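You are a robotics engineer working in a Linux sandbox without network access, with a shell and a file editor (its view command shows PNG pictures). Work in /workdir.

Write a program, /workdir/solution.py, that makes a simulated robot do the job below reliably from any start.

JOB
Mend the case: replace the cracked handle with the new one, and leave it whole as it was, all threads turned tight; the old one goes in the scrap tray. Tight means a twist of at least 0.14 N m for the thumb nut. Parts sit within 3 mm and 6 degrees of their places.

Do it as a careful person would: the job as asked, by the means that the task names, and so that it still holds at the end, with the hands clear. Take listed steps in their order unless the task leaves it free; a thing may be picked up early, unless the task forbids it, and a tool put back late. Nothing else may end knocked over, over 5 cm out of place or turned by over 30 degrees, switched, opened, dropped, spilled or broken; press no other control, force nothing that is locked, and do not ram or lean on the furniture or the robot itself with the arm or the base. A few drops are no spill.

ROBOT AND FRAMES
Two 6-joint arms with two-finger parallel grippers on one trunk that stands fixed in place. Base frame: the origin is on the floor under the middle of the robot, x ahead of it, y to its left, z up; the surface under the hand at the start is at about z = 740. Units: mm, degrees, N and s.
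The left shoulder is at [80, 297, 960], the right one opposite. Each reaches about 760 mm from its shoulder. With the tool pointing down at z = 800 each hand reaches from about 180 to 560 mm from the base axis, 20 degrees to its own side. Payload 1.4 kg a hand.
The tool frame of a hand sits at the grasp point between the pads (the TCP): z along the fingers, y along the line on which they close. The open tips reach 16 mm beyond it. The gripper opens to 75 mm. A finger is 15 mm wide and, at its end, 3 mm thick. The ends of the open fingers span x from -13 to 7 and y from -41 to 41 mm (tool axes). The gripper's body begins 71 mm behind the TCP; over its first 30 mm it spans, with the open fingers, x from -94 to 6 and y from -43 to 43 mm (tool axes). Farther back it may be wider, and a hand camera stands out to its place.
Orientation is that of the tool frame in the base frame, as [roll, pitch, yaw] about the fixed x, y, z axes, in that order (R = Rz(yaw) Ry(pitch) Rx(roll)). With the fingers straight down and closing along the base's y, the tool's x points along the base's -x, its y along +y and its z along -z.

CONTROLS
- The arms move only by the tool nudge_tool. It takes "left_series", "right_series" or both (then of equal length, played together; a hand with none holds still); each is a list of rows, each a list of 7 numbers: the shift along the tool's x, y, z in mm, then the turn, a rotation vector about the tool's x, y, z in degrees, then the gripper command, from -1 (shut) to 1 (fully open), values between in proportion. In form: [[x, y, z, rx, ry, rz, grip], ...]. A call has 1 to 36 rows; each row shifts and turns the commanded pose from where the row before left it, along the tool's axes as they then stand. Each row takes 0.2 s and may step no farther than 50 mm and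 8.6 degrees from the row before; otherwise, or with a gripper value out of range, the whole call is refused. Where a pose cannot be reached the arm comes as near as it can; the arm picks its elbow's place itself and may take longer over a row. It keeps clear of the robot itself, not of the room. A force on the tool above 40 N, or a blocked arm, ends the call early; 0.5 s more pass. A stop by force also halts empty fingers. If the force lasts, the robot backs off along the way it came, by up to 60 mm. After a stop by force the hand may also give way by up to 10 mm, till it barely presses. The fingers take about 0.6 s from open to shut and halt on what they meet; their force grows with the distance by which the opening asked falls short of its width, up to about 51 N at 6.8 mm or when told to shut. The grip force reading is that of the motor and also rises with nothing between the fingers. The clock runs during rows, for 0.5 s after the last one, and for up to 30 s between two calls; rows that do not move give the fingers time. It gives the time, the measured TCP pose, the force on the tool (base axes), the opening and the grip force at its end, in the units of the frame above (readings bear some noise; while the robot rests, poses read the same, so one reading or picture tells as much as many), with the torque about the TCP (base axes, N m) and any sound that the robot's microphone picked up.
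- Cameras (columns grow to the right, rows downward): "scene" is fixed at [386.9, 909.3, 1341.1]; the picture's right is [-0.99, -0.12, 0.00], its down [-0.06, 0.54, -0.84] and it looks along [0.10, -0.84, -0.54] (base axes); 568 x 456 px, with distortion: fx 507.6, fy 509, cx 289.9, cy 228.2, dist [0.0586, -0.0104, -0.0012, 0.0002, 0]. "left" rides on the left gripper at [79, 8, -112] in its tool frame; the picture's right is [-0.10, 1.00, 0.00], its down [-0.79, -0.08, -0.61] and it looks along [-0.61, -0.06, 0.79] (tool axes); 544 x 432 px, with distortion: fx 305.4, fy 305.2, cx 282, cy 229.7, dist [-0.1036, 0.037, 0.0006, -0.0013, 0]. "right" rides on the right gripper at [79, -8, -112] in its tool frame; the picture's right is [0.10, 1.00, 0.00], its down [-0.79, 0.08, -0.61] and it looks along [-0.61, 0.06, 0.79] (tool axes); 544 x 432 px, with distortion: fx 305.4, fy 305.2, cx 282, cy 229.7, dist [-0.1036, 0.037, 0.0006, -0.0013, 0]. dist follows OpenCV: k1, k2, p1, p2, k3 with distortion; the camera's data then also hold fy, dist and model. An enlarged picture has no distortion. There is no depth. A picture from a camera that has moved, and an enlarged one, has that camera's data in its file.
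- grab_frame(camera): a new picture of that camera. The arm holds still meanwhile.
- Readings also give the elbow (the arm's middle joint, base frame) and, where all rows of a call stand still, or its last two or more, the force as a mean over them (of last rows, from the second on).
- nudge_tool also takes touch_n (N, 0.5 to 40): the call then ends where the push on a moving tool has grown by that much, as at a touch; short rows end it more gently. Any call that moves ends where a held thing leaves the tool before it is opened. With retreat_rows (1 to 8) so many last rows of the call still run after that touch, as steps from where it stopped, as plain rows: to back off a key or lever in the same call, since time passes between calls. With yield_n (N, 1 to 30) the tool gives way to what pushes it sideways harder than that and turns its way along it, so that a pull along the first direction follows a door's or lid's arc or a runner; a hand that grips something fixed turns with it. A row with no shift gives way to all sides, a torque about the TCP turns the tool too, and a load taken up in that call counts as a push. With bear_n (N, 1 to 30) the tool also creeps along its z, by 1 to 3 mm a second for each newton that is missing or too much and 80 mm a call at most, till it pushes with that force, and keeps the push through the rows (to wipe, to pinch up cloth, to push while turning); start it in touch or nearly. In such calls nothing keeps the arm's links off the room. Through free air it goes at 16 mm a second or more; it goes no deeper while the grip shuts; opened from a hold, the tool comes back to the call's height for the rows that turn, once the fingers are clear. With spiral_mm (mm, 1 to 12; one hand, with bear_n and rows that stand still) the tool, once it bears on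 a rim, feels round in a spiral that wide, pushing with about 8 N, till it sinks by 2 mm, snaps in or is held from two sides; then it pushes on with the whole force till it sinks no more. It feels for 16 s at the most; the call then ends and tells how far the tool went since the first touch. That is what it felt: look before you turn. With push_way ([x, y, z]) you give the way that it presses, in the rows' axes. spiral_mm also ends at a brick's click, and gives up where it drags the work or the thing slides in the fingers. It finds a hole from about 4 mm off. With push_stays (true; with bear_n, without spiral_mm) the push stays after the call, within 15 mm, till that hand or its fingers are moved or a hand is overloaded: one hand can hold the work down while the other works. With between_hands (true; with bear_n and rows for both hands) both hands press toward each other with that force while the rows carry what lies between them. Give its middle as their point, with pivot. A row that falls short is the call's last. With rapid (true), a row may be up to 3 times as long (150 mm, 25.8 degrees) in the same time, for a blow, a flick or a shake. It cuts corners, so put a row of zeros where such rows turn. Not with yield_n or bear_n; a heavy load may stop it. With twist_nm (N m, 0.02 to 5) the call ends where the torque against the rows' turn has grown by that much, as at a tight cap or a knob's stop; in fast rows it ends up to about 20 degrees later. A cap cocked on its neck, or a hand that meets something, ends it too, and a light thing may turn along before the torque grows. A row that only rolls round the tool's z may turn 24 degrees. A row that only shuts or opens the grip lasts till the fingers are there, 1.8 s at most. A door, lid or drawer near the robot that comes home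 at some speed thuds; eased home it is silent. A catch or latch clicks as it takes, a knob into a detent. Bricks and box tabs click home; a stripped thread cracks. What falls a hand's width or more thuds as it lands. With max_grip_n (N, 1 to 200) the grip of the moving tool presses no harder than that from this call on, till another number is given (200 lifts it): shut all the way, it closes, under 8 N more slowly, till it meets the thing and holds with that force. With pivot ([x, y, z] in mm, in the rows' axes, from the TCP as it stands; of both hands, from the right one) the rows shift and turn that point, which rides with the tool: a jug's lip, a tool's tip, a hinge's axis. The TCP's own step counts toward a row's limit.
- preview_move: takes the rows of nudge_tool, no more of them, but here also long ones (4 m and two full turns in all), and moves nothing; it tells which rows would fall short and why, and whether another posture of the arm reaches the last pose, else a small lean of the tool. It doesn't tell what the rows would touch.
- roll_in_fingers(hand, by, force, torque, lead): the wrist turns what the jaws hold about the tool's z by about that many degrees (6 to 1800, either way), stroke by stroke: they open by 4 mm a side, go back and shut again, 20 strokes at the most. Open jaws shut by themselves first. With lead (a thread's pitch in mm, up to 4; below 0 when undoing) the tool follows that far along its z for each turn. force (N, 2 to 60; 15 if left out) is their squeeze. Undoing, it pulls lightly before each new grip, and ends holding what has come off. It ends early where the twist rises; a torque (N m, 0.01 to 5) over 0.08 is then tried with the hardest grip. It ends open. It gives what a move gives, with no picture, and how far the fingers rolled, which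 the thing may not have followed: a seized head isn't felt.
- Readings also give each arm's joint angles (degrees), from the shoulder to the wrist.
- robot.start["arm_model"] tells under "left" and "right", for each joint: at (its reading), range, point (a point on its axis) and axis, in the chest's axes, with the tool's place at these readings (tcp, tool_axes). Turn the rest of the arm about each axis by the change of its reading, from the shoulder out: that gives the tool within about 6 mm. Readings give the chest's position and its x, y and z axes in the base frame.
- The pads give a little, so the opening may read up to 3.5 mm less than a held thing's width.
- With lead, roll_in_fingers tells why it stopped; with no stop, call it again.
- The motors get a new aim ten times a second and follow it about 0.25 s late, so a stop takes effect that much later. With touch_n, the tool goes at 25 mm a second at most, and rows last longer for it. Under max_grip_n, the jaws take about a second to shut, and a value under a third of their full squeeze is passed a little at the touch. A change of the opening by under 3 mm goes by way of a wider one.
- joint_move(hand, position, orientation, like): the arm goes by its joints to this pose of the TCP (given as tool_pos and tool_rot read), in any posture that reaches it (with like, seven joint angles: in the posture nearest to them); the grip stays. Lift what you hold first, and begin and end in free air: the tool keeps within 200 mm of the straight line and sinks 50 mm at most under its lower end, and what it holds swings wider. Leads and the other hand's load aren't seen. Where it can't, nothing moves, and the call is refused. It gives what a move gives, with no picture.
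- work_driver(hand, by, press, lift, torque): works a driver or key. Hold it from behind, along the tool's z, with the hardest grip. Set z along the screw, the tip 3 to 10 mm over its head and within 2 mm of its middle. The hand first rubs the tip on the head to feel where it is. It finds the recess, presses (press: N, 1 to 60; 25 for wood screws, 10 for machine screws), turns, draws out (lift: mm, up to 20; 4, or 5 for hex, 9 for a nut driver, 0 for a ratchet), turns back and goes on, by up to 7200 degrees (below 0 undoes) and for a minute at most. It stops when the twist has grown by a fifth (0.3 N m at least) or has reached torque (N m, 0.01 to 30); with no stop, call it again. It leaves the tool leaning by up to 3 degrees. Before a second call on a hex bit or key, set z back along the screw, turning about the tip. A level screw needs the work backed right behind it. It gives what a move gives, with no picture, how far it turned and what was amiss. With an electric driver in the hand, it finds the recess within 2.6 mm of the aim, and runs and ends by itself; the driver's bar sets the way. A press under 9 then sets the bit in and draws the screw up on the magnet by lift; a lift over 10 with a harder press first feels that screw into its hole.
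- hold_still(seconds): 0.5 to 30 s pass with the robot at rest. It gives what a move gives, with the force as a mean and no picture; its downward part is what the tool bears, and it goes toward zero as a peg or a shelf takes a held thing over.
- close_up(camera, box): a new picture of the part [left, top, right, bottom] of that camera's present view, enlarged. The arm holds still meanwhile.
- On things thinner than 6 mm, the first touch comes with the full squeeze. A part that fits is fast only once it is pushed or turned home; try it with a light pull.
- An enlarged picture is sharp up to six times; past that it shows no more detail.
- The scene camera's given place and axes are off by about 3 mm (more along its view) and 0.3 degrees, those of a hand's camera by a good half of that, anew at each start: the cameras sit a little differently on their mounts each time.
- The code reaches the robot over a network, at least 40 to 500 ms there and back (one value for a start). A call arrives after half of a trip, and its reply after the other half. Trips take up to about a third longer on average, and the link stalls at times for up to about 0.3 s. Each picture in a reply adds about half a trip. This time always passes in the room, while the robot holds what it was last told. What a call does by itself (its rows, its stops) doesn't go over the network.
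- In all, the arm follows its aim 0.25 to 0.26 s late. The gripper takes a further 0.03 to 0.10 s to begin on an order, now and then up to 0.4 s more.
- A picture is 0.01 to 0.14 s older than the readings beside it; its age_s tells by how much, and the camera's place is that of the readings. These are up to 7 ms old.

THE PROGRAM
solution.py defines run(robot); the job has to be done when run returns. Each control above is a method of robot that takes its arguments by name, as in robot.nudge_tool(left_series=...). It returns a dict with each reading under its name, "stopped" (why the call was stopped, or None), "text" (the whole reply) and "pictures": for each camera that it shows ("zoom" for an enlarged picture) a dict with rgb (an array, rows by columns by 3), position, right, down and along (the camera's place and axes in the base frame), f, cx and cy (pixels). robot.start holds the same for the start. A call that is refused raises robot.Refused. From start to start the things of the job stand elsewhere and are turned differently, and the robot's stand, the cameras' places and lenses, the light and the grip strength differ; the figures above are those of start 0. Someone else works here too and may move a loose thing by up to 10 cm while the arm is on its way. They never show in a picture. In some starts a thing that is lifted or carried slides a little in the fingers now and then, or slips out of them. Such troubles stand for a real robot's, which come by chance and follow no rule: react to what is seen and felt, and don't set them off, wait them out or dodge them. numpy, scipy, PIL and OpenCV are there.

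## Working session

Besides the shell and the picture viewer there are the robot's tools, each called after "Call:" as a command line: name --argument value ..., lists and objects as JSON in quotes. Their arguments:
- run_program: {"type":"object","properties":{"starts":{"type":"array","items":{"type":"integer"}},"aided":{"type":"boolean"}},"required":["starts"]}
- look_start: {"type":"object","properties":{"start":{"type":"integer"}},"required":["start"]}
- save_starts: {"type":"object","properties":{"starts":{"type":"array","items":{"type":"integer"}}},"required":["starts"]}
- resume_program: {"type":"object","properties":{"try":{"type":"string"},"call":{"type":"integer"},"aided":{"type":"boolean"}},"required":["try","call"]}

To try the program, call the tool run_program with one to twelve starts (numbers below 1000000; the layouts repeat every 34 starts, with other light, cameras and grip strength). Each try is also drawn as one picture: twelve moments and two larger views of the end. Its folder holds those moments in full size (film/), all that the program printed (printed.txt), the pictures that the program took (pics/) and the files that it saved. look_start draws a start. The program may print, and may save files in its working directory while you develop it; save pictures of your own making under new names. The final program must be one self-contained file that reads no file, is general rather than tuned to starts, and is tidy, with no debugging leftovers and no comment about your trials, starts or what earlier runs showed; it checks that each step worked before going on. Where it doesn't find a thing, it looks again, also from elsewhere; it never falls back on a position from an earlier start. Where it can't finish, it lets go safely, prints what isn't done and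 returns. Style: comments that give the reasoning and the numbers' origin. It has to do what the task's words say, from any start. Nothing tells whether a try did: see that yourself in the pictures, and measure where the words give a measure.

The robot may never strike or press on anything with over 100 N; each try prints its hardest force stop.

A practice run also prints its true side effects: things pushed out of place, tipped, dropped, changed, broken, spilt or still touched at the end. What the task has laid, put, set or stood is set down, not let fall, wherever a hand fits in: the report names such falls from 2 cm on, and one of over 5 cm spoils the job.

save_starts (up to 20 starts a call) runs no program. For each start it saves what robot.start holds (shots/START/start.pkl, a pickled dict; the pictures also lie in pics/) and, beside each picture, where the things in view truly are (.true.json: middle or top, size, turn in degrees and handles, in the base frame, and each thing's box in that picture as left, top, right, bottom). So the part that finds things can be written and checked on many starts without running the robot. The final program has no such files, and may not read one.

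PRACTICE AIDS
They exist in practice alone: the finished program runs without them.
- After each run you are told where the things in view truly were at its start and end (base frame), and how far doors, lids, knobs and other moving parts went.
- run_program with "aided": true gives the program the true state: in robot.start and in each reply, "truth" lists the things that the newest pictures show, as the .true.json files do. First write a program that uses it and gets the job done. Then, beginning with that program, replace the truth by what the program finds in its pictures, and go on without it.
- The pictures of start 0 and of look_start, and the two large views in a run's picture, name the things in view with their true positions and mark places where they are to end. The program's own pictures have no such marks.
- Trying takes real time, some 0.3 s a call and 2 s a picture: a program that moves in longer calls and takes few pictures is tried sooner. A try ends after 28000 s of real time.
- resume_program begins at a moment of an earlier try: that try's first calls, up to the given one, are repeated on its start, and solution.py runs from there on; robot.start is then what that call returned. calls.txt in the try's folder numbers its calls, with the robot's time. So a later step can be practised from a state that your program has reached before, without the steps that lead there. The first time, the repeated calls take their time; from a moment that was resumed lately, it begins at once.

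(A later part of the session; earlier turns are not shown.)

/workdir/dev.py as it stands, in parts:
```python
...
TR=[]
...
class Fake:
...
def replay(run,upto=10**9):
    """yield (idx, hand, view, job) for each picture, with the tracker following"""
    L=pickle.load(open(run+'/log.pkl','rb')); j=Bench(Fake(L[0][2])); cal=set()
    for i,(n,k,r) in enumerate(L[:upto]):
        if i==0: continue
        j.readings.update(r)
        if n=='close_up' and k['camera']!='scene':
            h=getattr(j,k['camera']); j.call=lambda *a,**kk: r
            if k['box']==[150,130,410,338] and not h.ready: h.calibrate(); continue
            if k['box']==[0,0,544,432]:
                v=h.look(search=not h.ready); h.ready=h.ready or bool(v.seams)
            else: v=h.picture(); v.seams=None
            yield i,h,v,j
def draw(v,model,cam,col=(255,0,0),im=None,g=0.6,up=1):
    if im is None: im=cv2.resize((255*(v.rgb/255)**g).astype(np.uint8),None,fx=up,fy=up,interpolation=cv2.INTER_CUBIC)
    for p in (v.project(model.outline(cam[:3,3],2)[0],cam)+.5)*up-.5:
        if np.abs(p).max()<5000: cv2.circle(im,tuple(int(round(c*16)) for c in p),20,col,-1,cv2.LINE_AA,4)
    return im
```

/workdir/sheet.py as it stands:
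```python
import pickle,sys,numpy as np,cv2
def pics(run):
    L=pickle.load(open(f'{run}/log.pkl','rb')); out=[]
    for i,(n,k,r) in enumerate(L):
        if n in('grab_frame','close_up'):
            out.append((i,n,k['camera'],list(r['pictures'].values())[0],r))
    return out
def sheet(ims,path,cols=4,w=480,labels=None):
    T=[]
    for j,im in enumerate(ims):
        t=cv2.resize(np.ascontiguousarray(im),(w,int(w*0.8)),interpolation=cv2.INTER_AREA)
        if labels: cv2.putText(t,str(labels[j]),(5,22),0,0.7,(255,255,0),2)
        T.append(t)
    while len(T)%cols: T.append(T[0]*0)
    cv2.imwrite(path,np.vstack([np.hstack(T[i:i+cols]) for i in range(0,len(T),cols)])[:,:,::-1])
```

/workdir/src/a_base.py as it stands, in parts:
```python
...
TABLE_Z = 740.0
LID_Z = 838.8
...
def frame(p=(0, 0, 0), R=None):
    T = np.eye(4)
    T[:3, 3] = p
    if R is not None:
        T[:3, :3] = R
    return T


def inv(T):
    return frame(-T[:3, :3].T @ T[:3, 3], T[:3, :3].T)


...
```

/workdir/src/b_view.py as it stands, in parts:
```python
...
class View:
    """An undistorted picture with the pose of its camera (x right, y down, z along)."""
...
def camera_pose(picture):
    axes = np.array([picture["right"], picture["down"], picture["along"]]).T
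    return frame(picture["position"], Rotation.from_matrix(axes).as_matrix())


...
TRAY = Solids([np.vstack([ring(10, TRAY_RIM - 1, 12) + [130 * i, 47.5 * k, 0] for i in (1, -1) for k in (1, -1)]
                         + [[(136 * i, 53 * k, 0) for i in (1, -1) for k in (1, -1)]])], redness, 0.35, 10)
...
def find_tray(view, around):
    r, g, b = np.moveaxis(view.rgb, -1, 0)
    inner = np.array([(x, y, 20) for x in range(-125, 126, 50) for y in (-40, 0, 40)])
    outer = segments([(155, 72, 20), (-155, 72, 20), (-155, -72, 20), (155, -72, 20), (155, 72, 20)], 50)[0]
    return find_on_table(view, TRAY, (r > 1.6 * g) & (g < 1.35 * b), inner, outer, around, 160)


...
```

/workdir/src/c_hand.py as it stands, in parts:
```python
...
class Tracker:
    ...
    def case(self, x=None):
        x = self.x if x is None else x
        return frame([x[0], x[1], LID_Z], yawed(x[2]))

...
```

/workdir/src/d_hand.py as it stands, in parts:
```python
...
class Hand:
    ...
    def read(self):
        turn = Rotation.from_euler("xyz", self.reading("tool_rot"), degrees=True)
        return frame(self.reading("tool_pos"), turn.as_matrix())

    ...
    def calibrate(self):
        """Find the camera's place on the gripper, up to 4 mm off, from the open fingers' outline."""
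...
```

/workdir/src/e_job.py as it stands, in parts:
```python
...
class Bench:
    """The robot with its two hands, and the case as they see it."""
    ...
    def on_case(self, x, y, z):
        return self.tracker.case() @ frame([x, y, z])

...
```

```bash
cd /workdir; for s in 0 8; do echo == $s; grep -E '^(>>|==|   nut)' runs/012_start$s/trace.txt | grep -v '>> undo' | cut -c1-260; done; echo == 14; grep -E '^(>>|==)' runs/012_start14/trace.txt | grep -v '>> undo'| cut -c1-200; echo == 2;  tail -42 runs/012_start2/trace.txt | cut -c1-220
```

```text
== 0
>> plan left thumb nut left (10, np.float64(-104.68779617367659), np.float64(95.31220382632341))
   nut [  0.62 101.     8.56] [0.62 1.   1.36] 29
>> pull 14 0.018496547022284204 18.4
>> pull 14 0.010130898859380011 19.0
>> pull 14 0.03895668713188627 18.7
>> pull 14 0.0251026949535742 18.7
>> pull 14 8.180900220493786 18.9
   nut [-43.78 102.43   5.28] [0.84 0.09 1.28] 23
   nut [-41.31 101.5    0.03] [0.69 1.5  0.03] 14
>> parked [-41.31 101.5    0.03] [('th', [472.0, 252.0, 847.0], -158.0, 0), ('th', [515.0, 50.0, 853.0], -90.0, 0)]
>> plan right thumb nut left (20, np.float64(-89.06970983428289), np.float64(40.9302901657171))
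   nut [  0.16 -98.09   8.47] [0.16 1.91 1.27] 29
   nut [  0.2  -98.33   8.37] [0.2  1.67 1.17] 31
>> pull 14 0.1617854784762116 18.5
>> pull 14 0.23834355542723884 18.6
>> pull 14 0.2345635674129376 19.0
>> pull 14 0.08128575145189032 18.5
>> pull 14 0.2531247332069455 18.7
>> pull 14 0.21155238107861152 19.1
>> pull 14 10.732088179907883 18.6
   nut [ -43.71 -102.14    3.04] [-2.    1.2   0.01] 19
   nut [ -41.8  -102.82    0.02] [ 0.2  -2.82  0.02] 17
>> parked [ -41.8  -102.82    0.02] [('th', [472.0, 252.0, 847.0], -159.0, 0), ('th', [471.0, 47.0, 847.0], -103.0, 0)]
== mark undone call 205
>> seek scrap tray [455.87 -95.24 740.  ] 0.1672253926959965 0.6046511627906976
>> seek scrap tray [457.48 -94.27 740.  ] 0.44574158882061915 0.5697674418604651
>> seek scrap tray [460.42 -95.64 740.  ] 0.24337649786548185 0.6206896551724138
>> seek scrap tray [461.5  -97.02 740.  ] 0.10868458681944111 0.6666666666666666
>> seek scrap tray [461.43 -97.9  740.  ] 0.044414255013839526 0.6896551724137931
>> seek scrap tray [461.15 -97.56 740.  ] 0.07712540638568226 0.6436781609195402
>> seek scrap tray [460.38 -97.29 740.  ] 0.04786613772557561 0.8604651162790697
>> plan cracked handle left 180 30 -5
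>> refit [512.15 147.42 838.8 ] 90.3636305809669 0.5051546391752577
>> refit [512.4  147.17 838.8 ] 90.33433230293527 0.4942528735632184
>> took 14.8 [('ha', [548.0, 412.0, 765.0], 152.0, 0), ('cr', [514.0, 150.0, 865.0], -90.0, 0)]
>> carried 14.8 [('ha', [548.0, 412.0, 765.0], 152.0, 0), ('cr', [460.0, -94.0, 892.0], -1.0, 0)]
>> held [ 0.   -0.43 -0.18 -0.   -0.14  0.15] [3.   1.07 1.87 4.   2.95 1.91] 1 [460.13 -98.79 786.21] [  -0.01   -0.35 -179.99] [('ha', [548.0, 412.0, 765.0], 152.0, 0), ('cr', [463.0, -96.0, 812.0], -1.0, 0)]
>> down [ 459.69 -100.51  742.64] [('ha', [548.0, 412.0, 765.0], 152.0, 0), ('cr', [463.0, -97.0, 769.0], -1.0, 0)]
>> seek new handle [544.96 409.43 740.  ] -28.31822337650361 0.72
>> plan new handle left 0 10 5
>> refit [544.76 411.33 740.  ] -28.22105349612763 0.6699029126213593
>> refit [543.6 411.2 740. ] -28.037571473906986 0.7524752475247525
>> took 14.7 [('ha', [547.0, 411.0, 765.0], 152.0, 0), ('cr', [463.0, -97.0, 769.0], -1.0, 0)]
>> carried 14.7 [('ha', [510.0, 153.0, 886.0], 90.0, 1), ('cr', [463.0, -97.0, 769.0], -1.0, 0)]
>> held [ 0.11 -0.9   0.59 -1.73  0.69 -0.71] [0.57 0.18 0.62 0.32 0.28 0.11] 38 [507.57 153.31 862.4 ] [ -1.13   2.53 -89.98] [('ha', [510.0, 153.0, 886.0], 90.0, 1), ('cr', [463.0, -97.0, 769.0], -1.0, 0)]
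== mark over call 258
>> held [-0.09 -0.02 -0.11 -0.01 -0.24  0.01] [0.56 0.21 0.62 0.37 0.27 0.12] 37 [511.21 149.46 852.38] [ -0.63   0.37 -90.13] [('ha', [514.0, 150.0, 876.0], 90.0, 1), ('cr', [463.0, -97.0, 769.0], -1.0, 0)]
>> above [-0.65  0.47 14.91 -0.25  0.34 -0.12] [('ha', [514.0, 150.0, 878.0], 90.0, 1), ('cr', [463.0, -97.0, 769.0], -1.0, 0)]
>> pressed [-0.44  0.96  3.67 -0.38 -0.07 -0.11] [('ha', [514.0, 149.0, 866.0], 90.0, 2), ('cr', [463.0, -97.0, 769.0], -1.0, 0)]
== 8
>> plan left thumb nut left (10, np.float64(-130.7587655696454), np.float64(69.24123443035461))
   nut [  1.21 100.71   8.73] [1.21 0.71 1.53] 30
>> pull 14 0.03788532335856232 18.6
>> pull 14 0.1259620607144143 18.8
>> pull 14 0.08322932933132066 18.8
>> pull 14 0.10381876110647426 18.8
>> pull 14 10.316614401341138 18.7
   nut [-40.83 101.29   6.92] [-0.83  0.88  2.48] 23
   nut [-39.95 100.43   0.05] [2.05 0.43 0.05] 13
>> parked [-39.95 100.43   0.05] [('th', [424.0, 51.0, 847.0], -160.0, 0), ('th', [465.0, -150.0, 853.0], -90.0, 0)]
>> plan right thumb nut right (10, np.float64(-79.99486897552276), np.float64(120.00513102447724))
   nut [ -0.22 -98.29   9.31] [-0.22  1.71  2.11] 31
>> pull 14 0.1524447827133919 18.7
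>> pull 14 -0.01276542073008713 18.5
>> pull 14 0.06119525304850626 18.8
>> pull 14 0.07329224737599205 18.8
>> pull 14 0.09761894025639606 18.1
>> pull 14 9.810624204990994 18.7
   nut [ -45.64 -103.84    8.84] [-3.05 -1.08  0.12] 21
   nut [ -41.61 -100.02    0.03] [ 0.39 -0.02  0.03] 14
>> parked [ -41.61 -100.02    0.03] [('th', [424.0, 51.0, 847.0], -160.0, 0), ('th', [422.0, -151.0, 847.0], -152.0, 0)]
== mark undone call 161
>> seek scrap tray [ 397.34 -304.49  740.  ] -0.8943151810321448 0.8433734939759037
>> plan cracked handle right 0 5 0
>> refit [458.09 -52.93 838.8 ] 89.01712492450316 0.3786407766990291
>> refit [452.92 -58.61 838.8 ] 88.89560923515955 0.49514563106796117
>> took 14.7 [('ha', [452.0, 229.0, 765.0], -164.0, 0), ('cr', [463.0, -50.0, 865.0], -90.0, 2)]
>> carried 14.8 [('ha', [452.0, 229.0, 765.0], -164.0, 0), ('cr', [408.0, -294.0, 891.0], -179.0, 2)]
>> held [-0.5   0.85 -0.13  1.8   0.96  1.85] [2.88 1.59 1.93 3.1  1.14 1.35] 8 [ 393.55 -301.99  788.9 ] [2.11 1.25 1.15] [('ha', [452.0, 229.0, 765.0], -164.0, 0), ('cr', [412.0, -294.0, 814.0], -179.0, 1)]
>> down [ 396.73 -305.98  746.01] [('ha', [452.0, 229.0, 765.0], -164.0, 0), ('cr', [415.0, -297.0, 772.0], 178.0, 4)]
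>> seek new handle [445.21 217.96 740.  ] 14.788642350826906 1.0
>> plan new handle left 0 20 5
>> refit [444.55 216.74 740.  ] 15.11888224986222 0.46601941747572817
>> refit [443.89 217.51 740.  ] 14.888196940756044 0.5918367346938775
>> took 14.8 [('ha', [452.0, 229.0, 765.0], -164.0, 0), ('cr', [415.0, -300.0, 769.0], 178.0, 0)]
>> carried 14.8 [('ha', [464.0, -49.0, 886.0], 91.0, 1), ('cr', [415.0, -300.0, 769.0], 178.0, 0)]
>> held [ 0.02 -0.62  0.45  0.82  0.03 -0.44] [0.71 0.2  0.59 0.34 0.26 0.11] 33 [451.51 -58.35 861.51] [  1.36  -0.05 -91.17] [('ha', [464.0, -49.0, 886.0], 91.0, 1), ('cr', [415.0, -300.0, 769.0], 178.0, 0)]
== mark over call 195
>> held [-0.51  0.08  0.9   0.23  0.01  0.06] [0.71 0.2  0.6  0.35 0.27 0.13] 32 [450.81 -61.89 856.21] [  0.24   0.35 -91.55] [('ha', [464.0, -53.0, 880.0], 90.0, 1), ('cr', [415.0, -300.0, 769.0], 178.0, 0)]
>> above [-1.05  0.16 17.36  0.03  0.13 -0.06] [('ha', [464.0, -53.0, 880.0], 90.0, 1), ('cr', [415.0, -300.0, 769.0], 178.0, 0)]
>> pressed [-0.13 -0.4  14.86 -0.67 -0.62 -0.02] [('ha', [464.0, -53.0, 877.0], 90.0, 0), ('cr', [415.0, -300.0, 769.0], 178.0, 0)]
== 14
>> plan left thumb nut left (10, np.float64(-112.03707072936601), np.float64(87.96292927063399))
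>> pull 14 0.11681407202355487 18.5
>> pull 14 0.05592750243548039 18.7
>> pull 14 0.09364566207800706 18.5
>> pull 14 0.007527454531516042 19.1
>> pull 14 9.188516451022572 18.5
>> parked [-39.73  99.42   0.05] [('th', [474.0, 200.0, 847.0], -174.0, 0), ('th', [515.0, 0.0, 853.0], -90.0, 0)]
>> plan right thumb nut right (30, np.float64(-26.6252244919118), np.float64(93.37477550808819))
>> pull 14 -0.06530871784837089 18.4
>> pull 14 -0.006140537223121356 18.0
>> pull 14 -0.19568563067922184 18.4
>> pull 14 -0.11692985873744632 18.2
>> pull 14 0.18928557357199338 18.5
>> pull 14 0.09645036901957482 18.4
>> pull 14 0.13029812101278182 18.6
>> pull 14 18.260174850301933 18.8
>> parked [-39.65 -99.44   0.02] [('th', [474.0, 199.0, 847.0], -174.0, 0), ('th', [475.0, -1.0, 847.0], -44.0, 0)]
== mark undone call 214
>> seek scrap tray [ 454.6 -148.3  740. ] -0.5389195999897174 0.6588235294117647
>> seek scrap tray [ 446.23 -149.29  740.  ] -0.499284231208823 0.6144578313253012
>> seek scrap tray [ 447.25 -149.5   740.  ] -0.6462733894406866 0.6436781609195402
>> seek scrap tray [ 453.32 -149.28  740.  ] -0.7727036105593529 0.6235294117647059
>> seek scrap tray [ 450.75 -151.75  740.  ] -0.7502255131956229 0.6024096385542169
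>> seek scrap tray [ 451.91 -149.06  740.  ] -1.0843065409546415 0.611764705882353
>> seek scrap tray [ 451.05 -149.99  740.  ] -1.8632314568004744 0.5909090909090909
>> seek scrap tray [ 445.29 -150.04  740.  ] -0.5568222632485591 0.6265060240963856
>> seek scrap tray [ 451.   -152.89  740.  ] -1.3245584095905614 0.6744186046511628
>> seek scrap tray [ 444.61 -150.37  740.  ] -0.7235823520604606 0.6352941176470588
>> seek scrap tray [ 445.92 -149.36  740.  ] -0.627486948208079 0.6666666666666666
== 2
>> undo 13.0 True 18.9 [('th', [415.0, 100.0, 858.0], 102.0, 0), ('th', [415.0, -100.0, 853.0], -90.0, 0)]
#58 pic l
   seams 21 False [21, 21, 0, 0] 1 [418.07  -1.09  -0.22] [ 0.01  0.67  1.03 -0.24  0.01 -0.22]
#59 nudge_ l  t 118.0 [415.0, 100.7, 870.3] [178.6, 10.6, -109.5] F [-1.8, 0.7, -3.7] M -0.04 gap 18.9 52.9  
#60 pic l
   seams 20 False [20, 20, 0, 0] 2 [418.06  -1.12  -0.21] [ 0.95  0.41  0.53 -0.29 -0.07 -0.03]
>> pull 14 0.06826899478652848 18.9
#61 nudge_ l  t 120.0 [416.2, 99.5, 869.7] [178.9, 10.6, -109.5] F [-1.6, 0.4, 2.5] M 0.05 gap 18.9 53.0  
#62 nudge_ l {'rapid': True} t 124.3 [416.8, 100.7, 869.7] [-178.9, 9.7, 51.2] F [2.1, -0.7, -1.5] M 0.02 gap 33.9 0.1  
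#63 pic l
   seams 47 True [47, 47, 47, 47] 0 [417.76  -1.3   -0.27] [ 0.52  0.28 -0.36 -0.01 -0.05  0.14]
#64 nudge_ l  t 125.5 [417.0, 101.2, 869.5] [-178.9, 9.7, 51.3] F [3.0, 0.0, -0.5] M 0.03 gap 33.9 0.0  
#65 nudge_ l  t 126.3 [414.7, 103.1, 869.7] [-178.8, 9.9, 51.1] F [5.3, -2.7, 0.9] M 0.02 gap 33.9 0.0  
#66 nudge_ l  t 127.1 [414.3, 104.1, 870.0] [-178.5, 10.1, 51.2] F [0.3, 0.1, -0.1] M 0.05 gap 33.9 0.0  
#67 nudge_ l  t 128.0 [415.4, 103.5, 872.6] [-179.1, 10.0, 51.1] F [1.1, -1.6, -1.1] M -0.01 gap 33.9 0.1  
#68 nudge_ l {'rapid': True, 'max_grip_n': 200} t 132.2 [415.4, 99.1, 872.4] [179.4, 10.6, -109.8] F [-4.1, 3.7, -0.2] M -0.08 gap 19.0 53.0  
>> undo 13.0 True 19.0 [('th', [415.0, 100.0, 859.0], -58.0, 0), ('th', [415.0, -100.0, 853.0], -90.0, 0)]
#69 pic l
   seams 20 False [20, 20, 0, 0] 1 [417.72  -1.39  -0.29] [ 0.37  1.32  1.19 -0.34  0.09 -0.  ]
#70 nudge_ l  t 134.4 [414.8, 99.4, 879.0] [178.8, 10.6, -109.9] F [-0.8, 0.7, -1.8] M 0.01 gap 19.0 53.3  
#71 pic l
   seams 22 False [22, 22, 0, 0] 1 [417.69  -1.46  -0.3 ] [ 0.42  1.14  0.39 -0.2   0.07  0.06]
>> pull 14 5.790398895938342 19.0
#72 nudge_ l  t 136.2 [414.7, 99.2, 883.2] [178.6, 10.6, -109.9] F [-0.6, 0.1, -0.8] M -0.03 gap 19.0 52.6  
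#73 pic l
   seams 24 True [24, 24, 24, 24] 0 [417.67  -1.54  -0.32] [ 0.36  1.42  0.13 -0.2  -0.07  0.  ]
>> pull 6 9.733021786996026 19.0
#74 nudge_ l  t 140.0 [415.2, 99.8, 876.7] [179.7, 9.1, 151.2] F [0.8, -1.6, 1.0] M 0.07 gap 19.0 53.3  
#75 nudge_ l  t 141.8 [404.1, 100.9, 872.6] [178.2, 14.7, 151.9] F [8.1, 0.8, 5.0] M -0.02 gap 19.0 52.8  
#76 pic l
   seams 37 True [0, 0, 37, 37] 0 [412.65  -2.04   0.68] [ 1.68  0.27  0.47 -0.03 -0.35 -0.3 ]
#77 pic l
   nut [ -0.78 100.68  13.92] [-2.7   1.61 -0.76] 24
#78 nudge_ l  t 144.0 [404.2, 100.7, 871.4] [177.8, 16.4, 151.7] F [6.3, 0.7, 11.8] M 0.05 gap 19.1 53.1  
#79 nudge_ l  t 144.8 [403.9, 100.6, 871.3] [177.8, 16.3, 151.7] F [3.6, 3.4, 9.9] M -0.01 gap 19.1 52.7  
#80 nudge_ l  t 145.8 [394.2, 99.1, 862.0] [177.9, 13.8, 150.9] F [3.6, 0.1, 3.8] M 0.0 gap 33.7 1.7  
#81 nudge_ l  t 147.1 [373.9, 105.7, 869.0] [178.8, 8.4, 150.6] F [1.5, 0.4, -0.9] M -0.02 gap 33.7 0.0  
#82 pic l
   seams 41 True [41, 40, 41, 41] 0 [413.07  -2.09   1.15] [ 0.03  0.03 -0.07  0.01 -0.01 -0.12]
#83 pic l
   nut [-42. 100.   0.] [0. 0. 0.] 0
>> parked None [('th', [408.0, 102.0, 859.0], -154.0, 0), ('th', [414.0, -98.0, 853.0], -88.0, 0)]
```

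```bash
cd /workdir && cat > t6.py <<'E'
from dev import *
def load(run,name,*more):
    b=Bench(Fake(pickle.load(open(f'runs/{run}/log.pkl','rb'))[0][2]))
    return b
def getview(run,i,L=None):
    L=L or pickle.load(open(f'runs/{run}/log.pkl','rb')); return L[i]
if __name__=='__main__':
  ims=[]
  for s,m in ((14,214),(0,205)):
    L=pickle.load(open(f'runs/012_start{s}/log.pkl','rb'))
    idx=[i for i in range(m,len(L)) if L[i][0]=='close_up' and L[i][1]['box']==[0,0,544,432]]
    for i in idx[1:2]:
        p=L[i][2]['pictures']['zoom']; v=View(p,camera_pose(p))
        P,sh=find_tray(v,frame([465,-145 if s==14 else -95,740])); print(sh); ims.append(draw(v,TRAY,inv(P)@v.pose,(0,255,255)))
  for s in (0,8):
    L=pickle.load(open(f'runs/012_start{s}/log.pkl','rb'))
    idx=[i for i in range(len(L)) if L[i][0]=='close_up']
    for i in (idx[-6],idx[-1]): ims.append((255*(L[i][2]['pictures']['zoom']['rgb']/255)**.7).astype(np.uint8))
  sheet(ims,'v/a.png',cols=3,w=640)
E
python t6.py
```

```text
0.5632183908045977
0.5632183908045977
```

View /workdir/v/a.png

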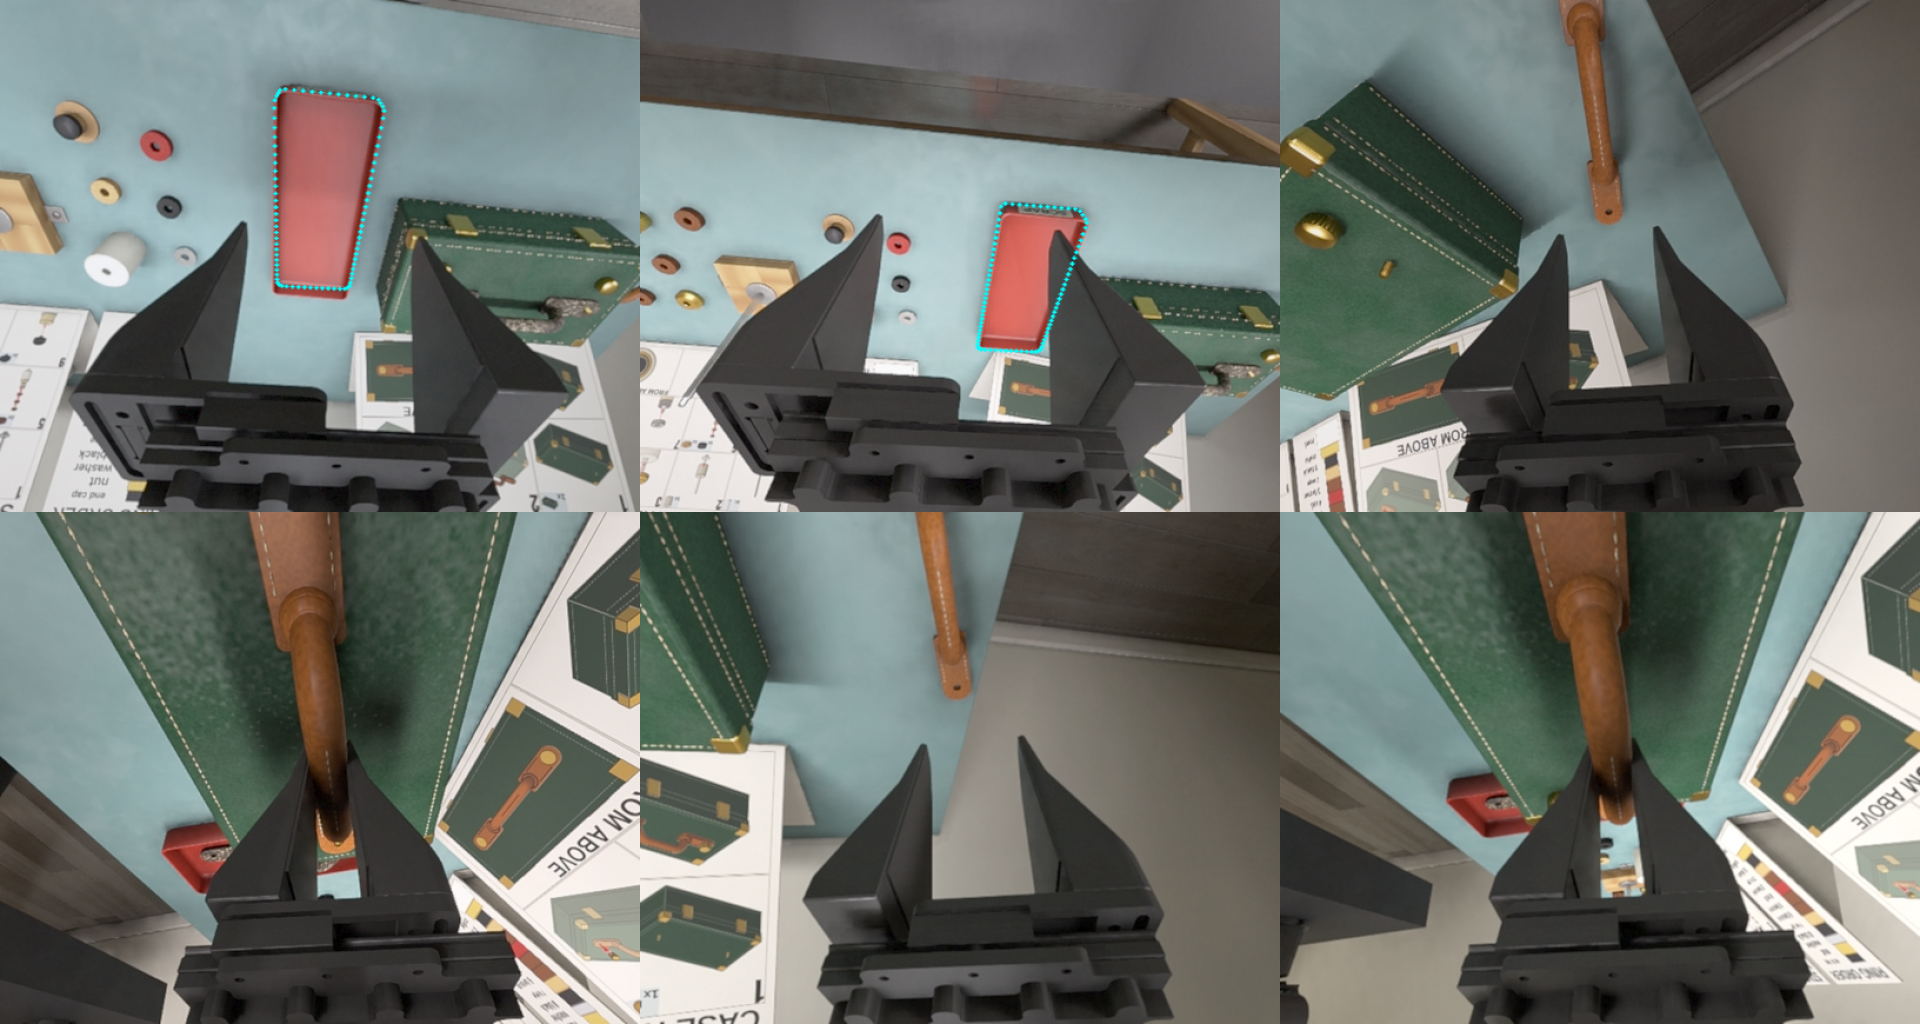

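```bash
cd /workdir && python - <<'E'
s=open('dev.py').read()
s=s.replace("and not h.ready: h.calibrate(); continue","and not h.calibrated: h.calibrated=h.calibrate(); continue")
open('dev.py','w').write(s)
E
cat > t6.py <<'E'
from dev import *
ims=[]
for s,m in ((14,214),(0,205)):
    n=0
    for i,h,v,j in replay(f'runs/012_start{s}'):
        if i>m+2 and v.seams is not None and h.name=='right':
            n+=1
            if n in (1,2,3):
                P,sh=find_tray(v,j.on_case(-50,-245,TABLE_Z-LID_Z)); print(s,i,v.seams,sh,(inv(j.tracker.case())@P)[:3,3],TR[-1][:3]); ims.append(draw(v,TRAY,inv(P)@v.pose,(0,255,255),up=2)[0:650,300:1100])
            if n==3: break
sheet(ims,'v/a.png',cols=3,w=640)
E
python t6.py
```

```text
14 217 True 0.8192771084337349 [ -55.61 -243.77  -98.8 ] ('   seams', np.int64(51), np.True_)
14 219 True 0.7469879518072289 [ -56.06 -243.13  -98.8 ] ('   seams', np.int64(51), np.True_)
14 221 True 0.735632183908046 [ -55.9  -243.73  -98.8 ] ('   seams', np.int64(40), np.True_)
0 210 True 0.7011494252873564 [ -52.68 -243.82  -98.8 ] ('   seams', np.int64(64), np.True_)
0 213 False 0.5813953488372093 [ -54.76 -244.06  -98.8 ] ('   seams NONE', [0, 0, 0, 0])
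0 216 False 0.6395348837209303 [ -53.13 -242.29  -98.8 ] ('   seams', np.int64(23), np.False_)
```

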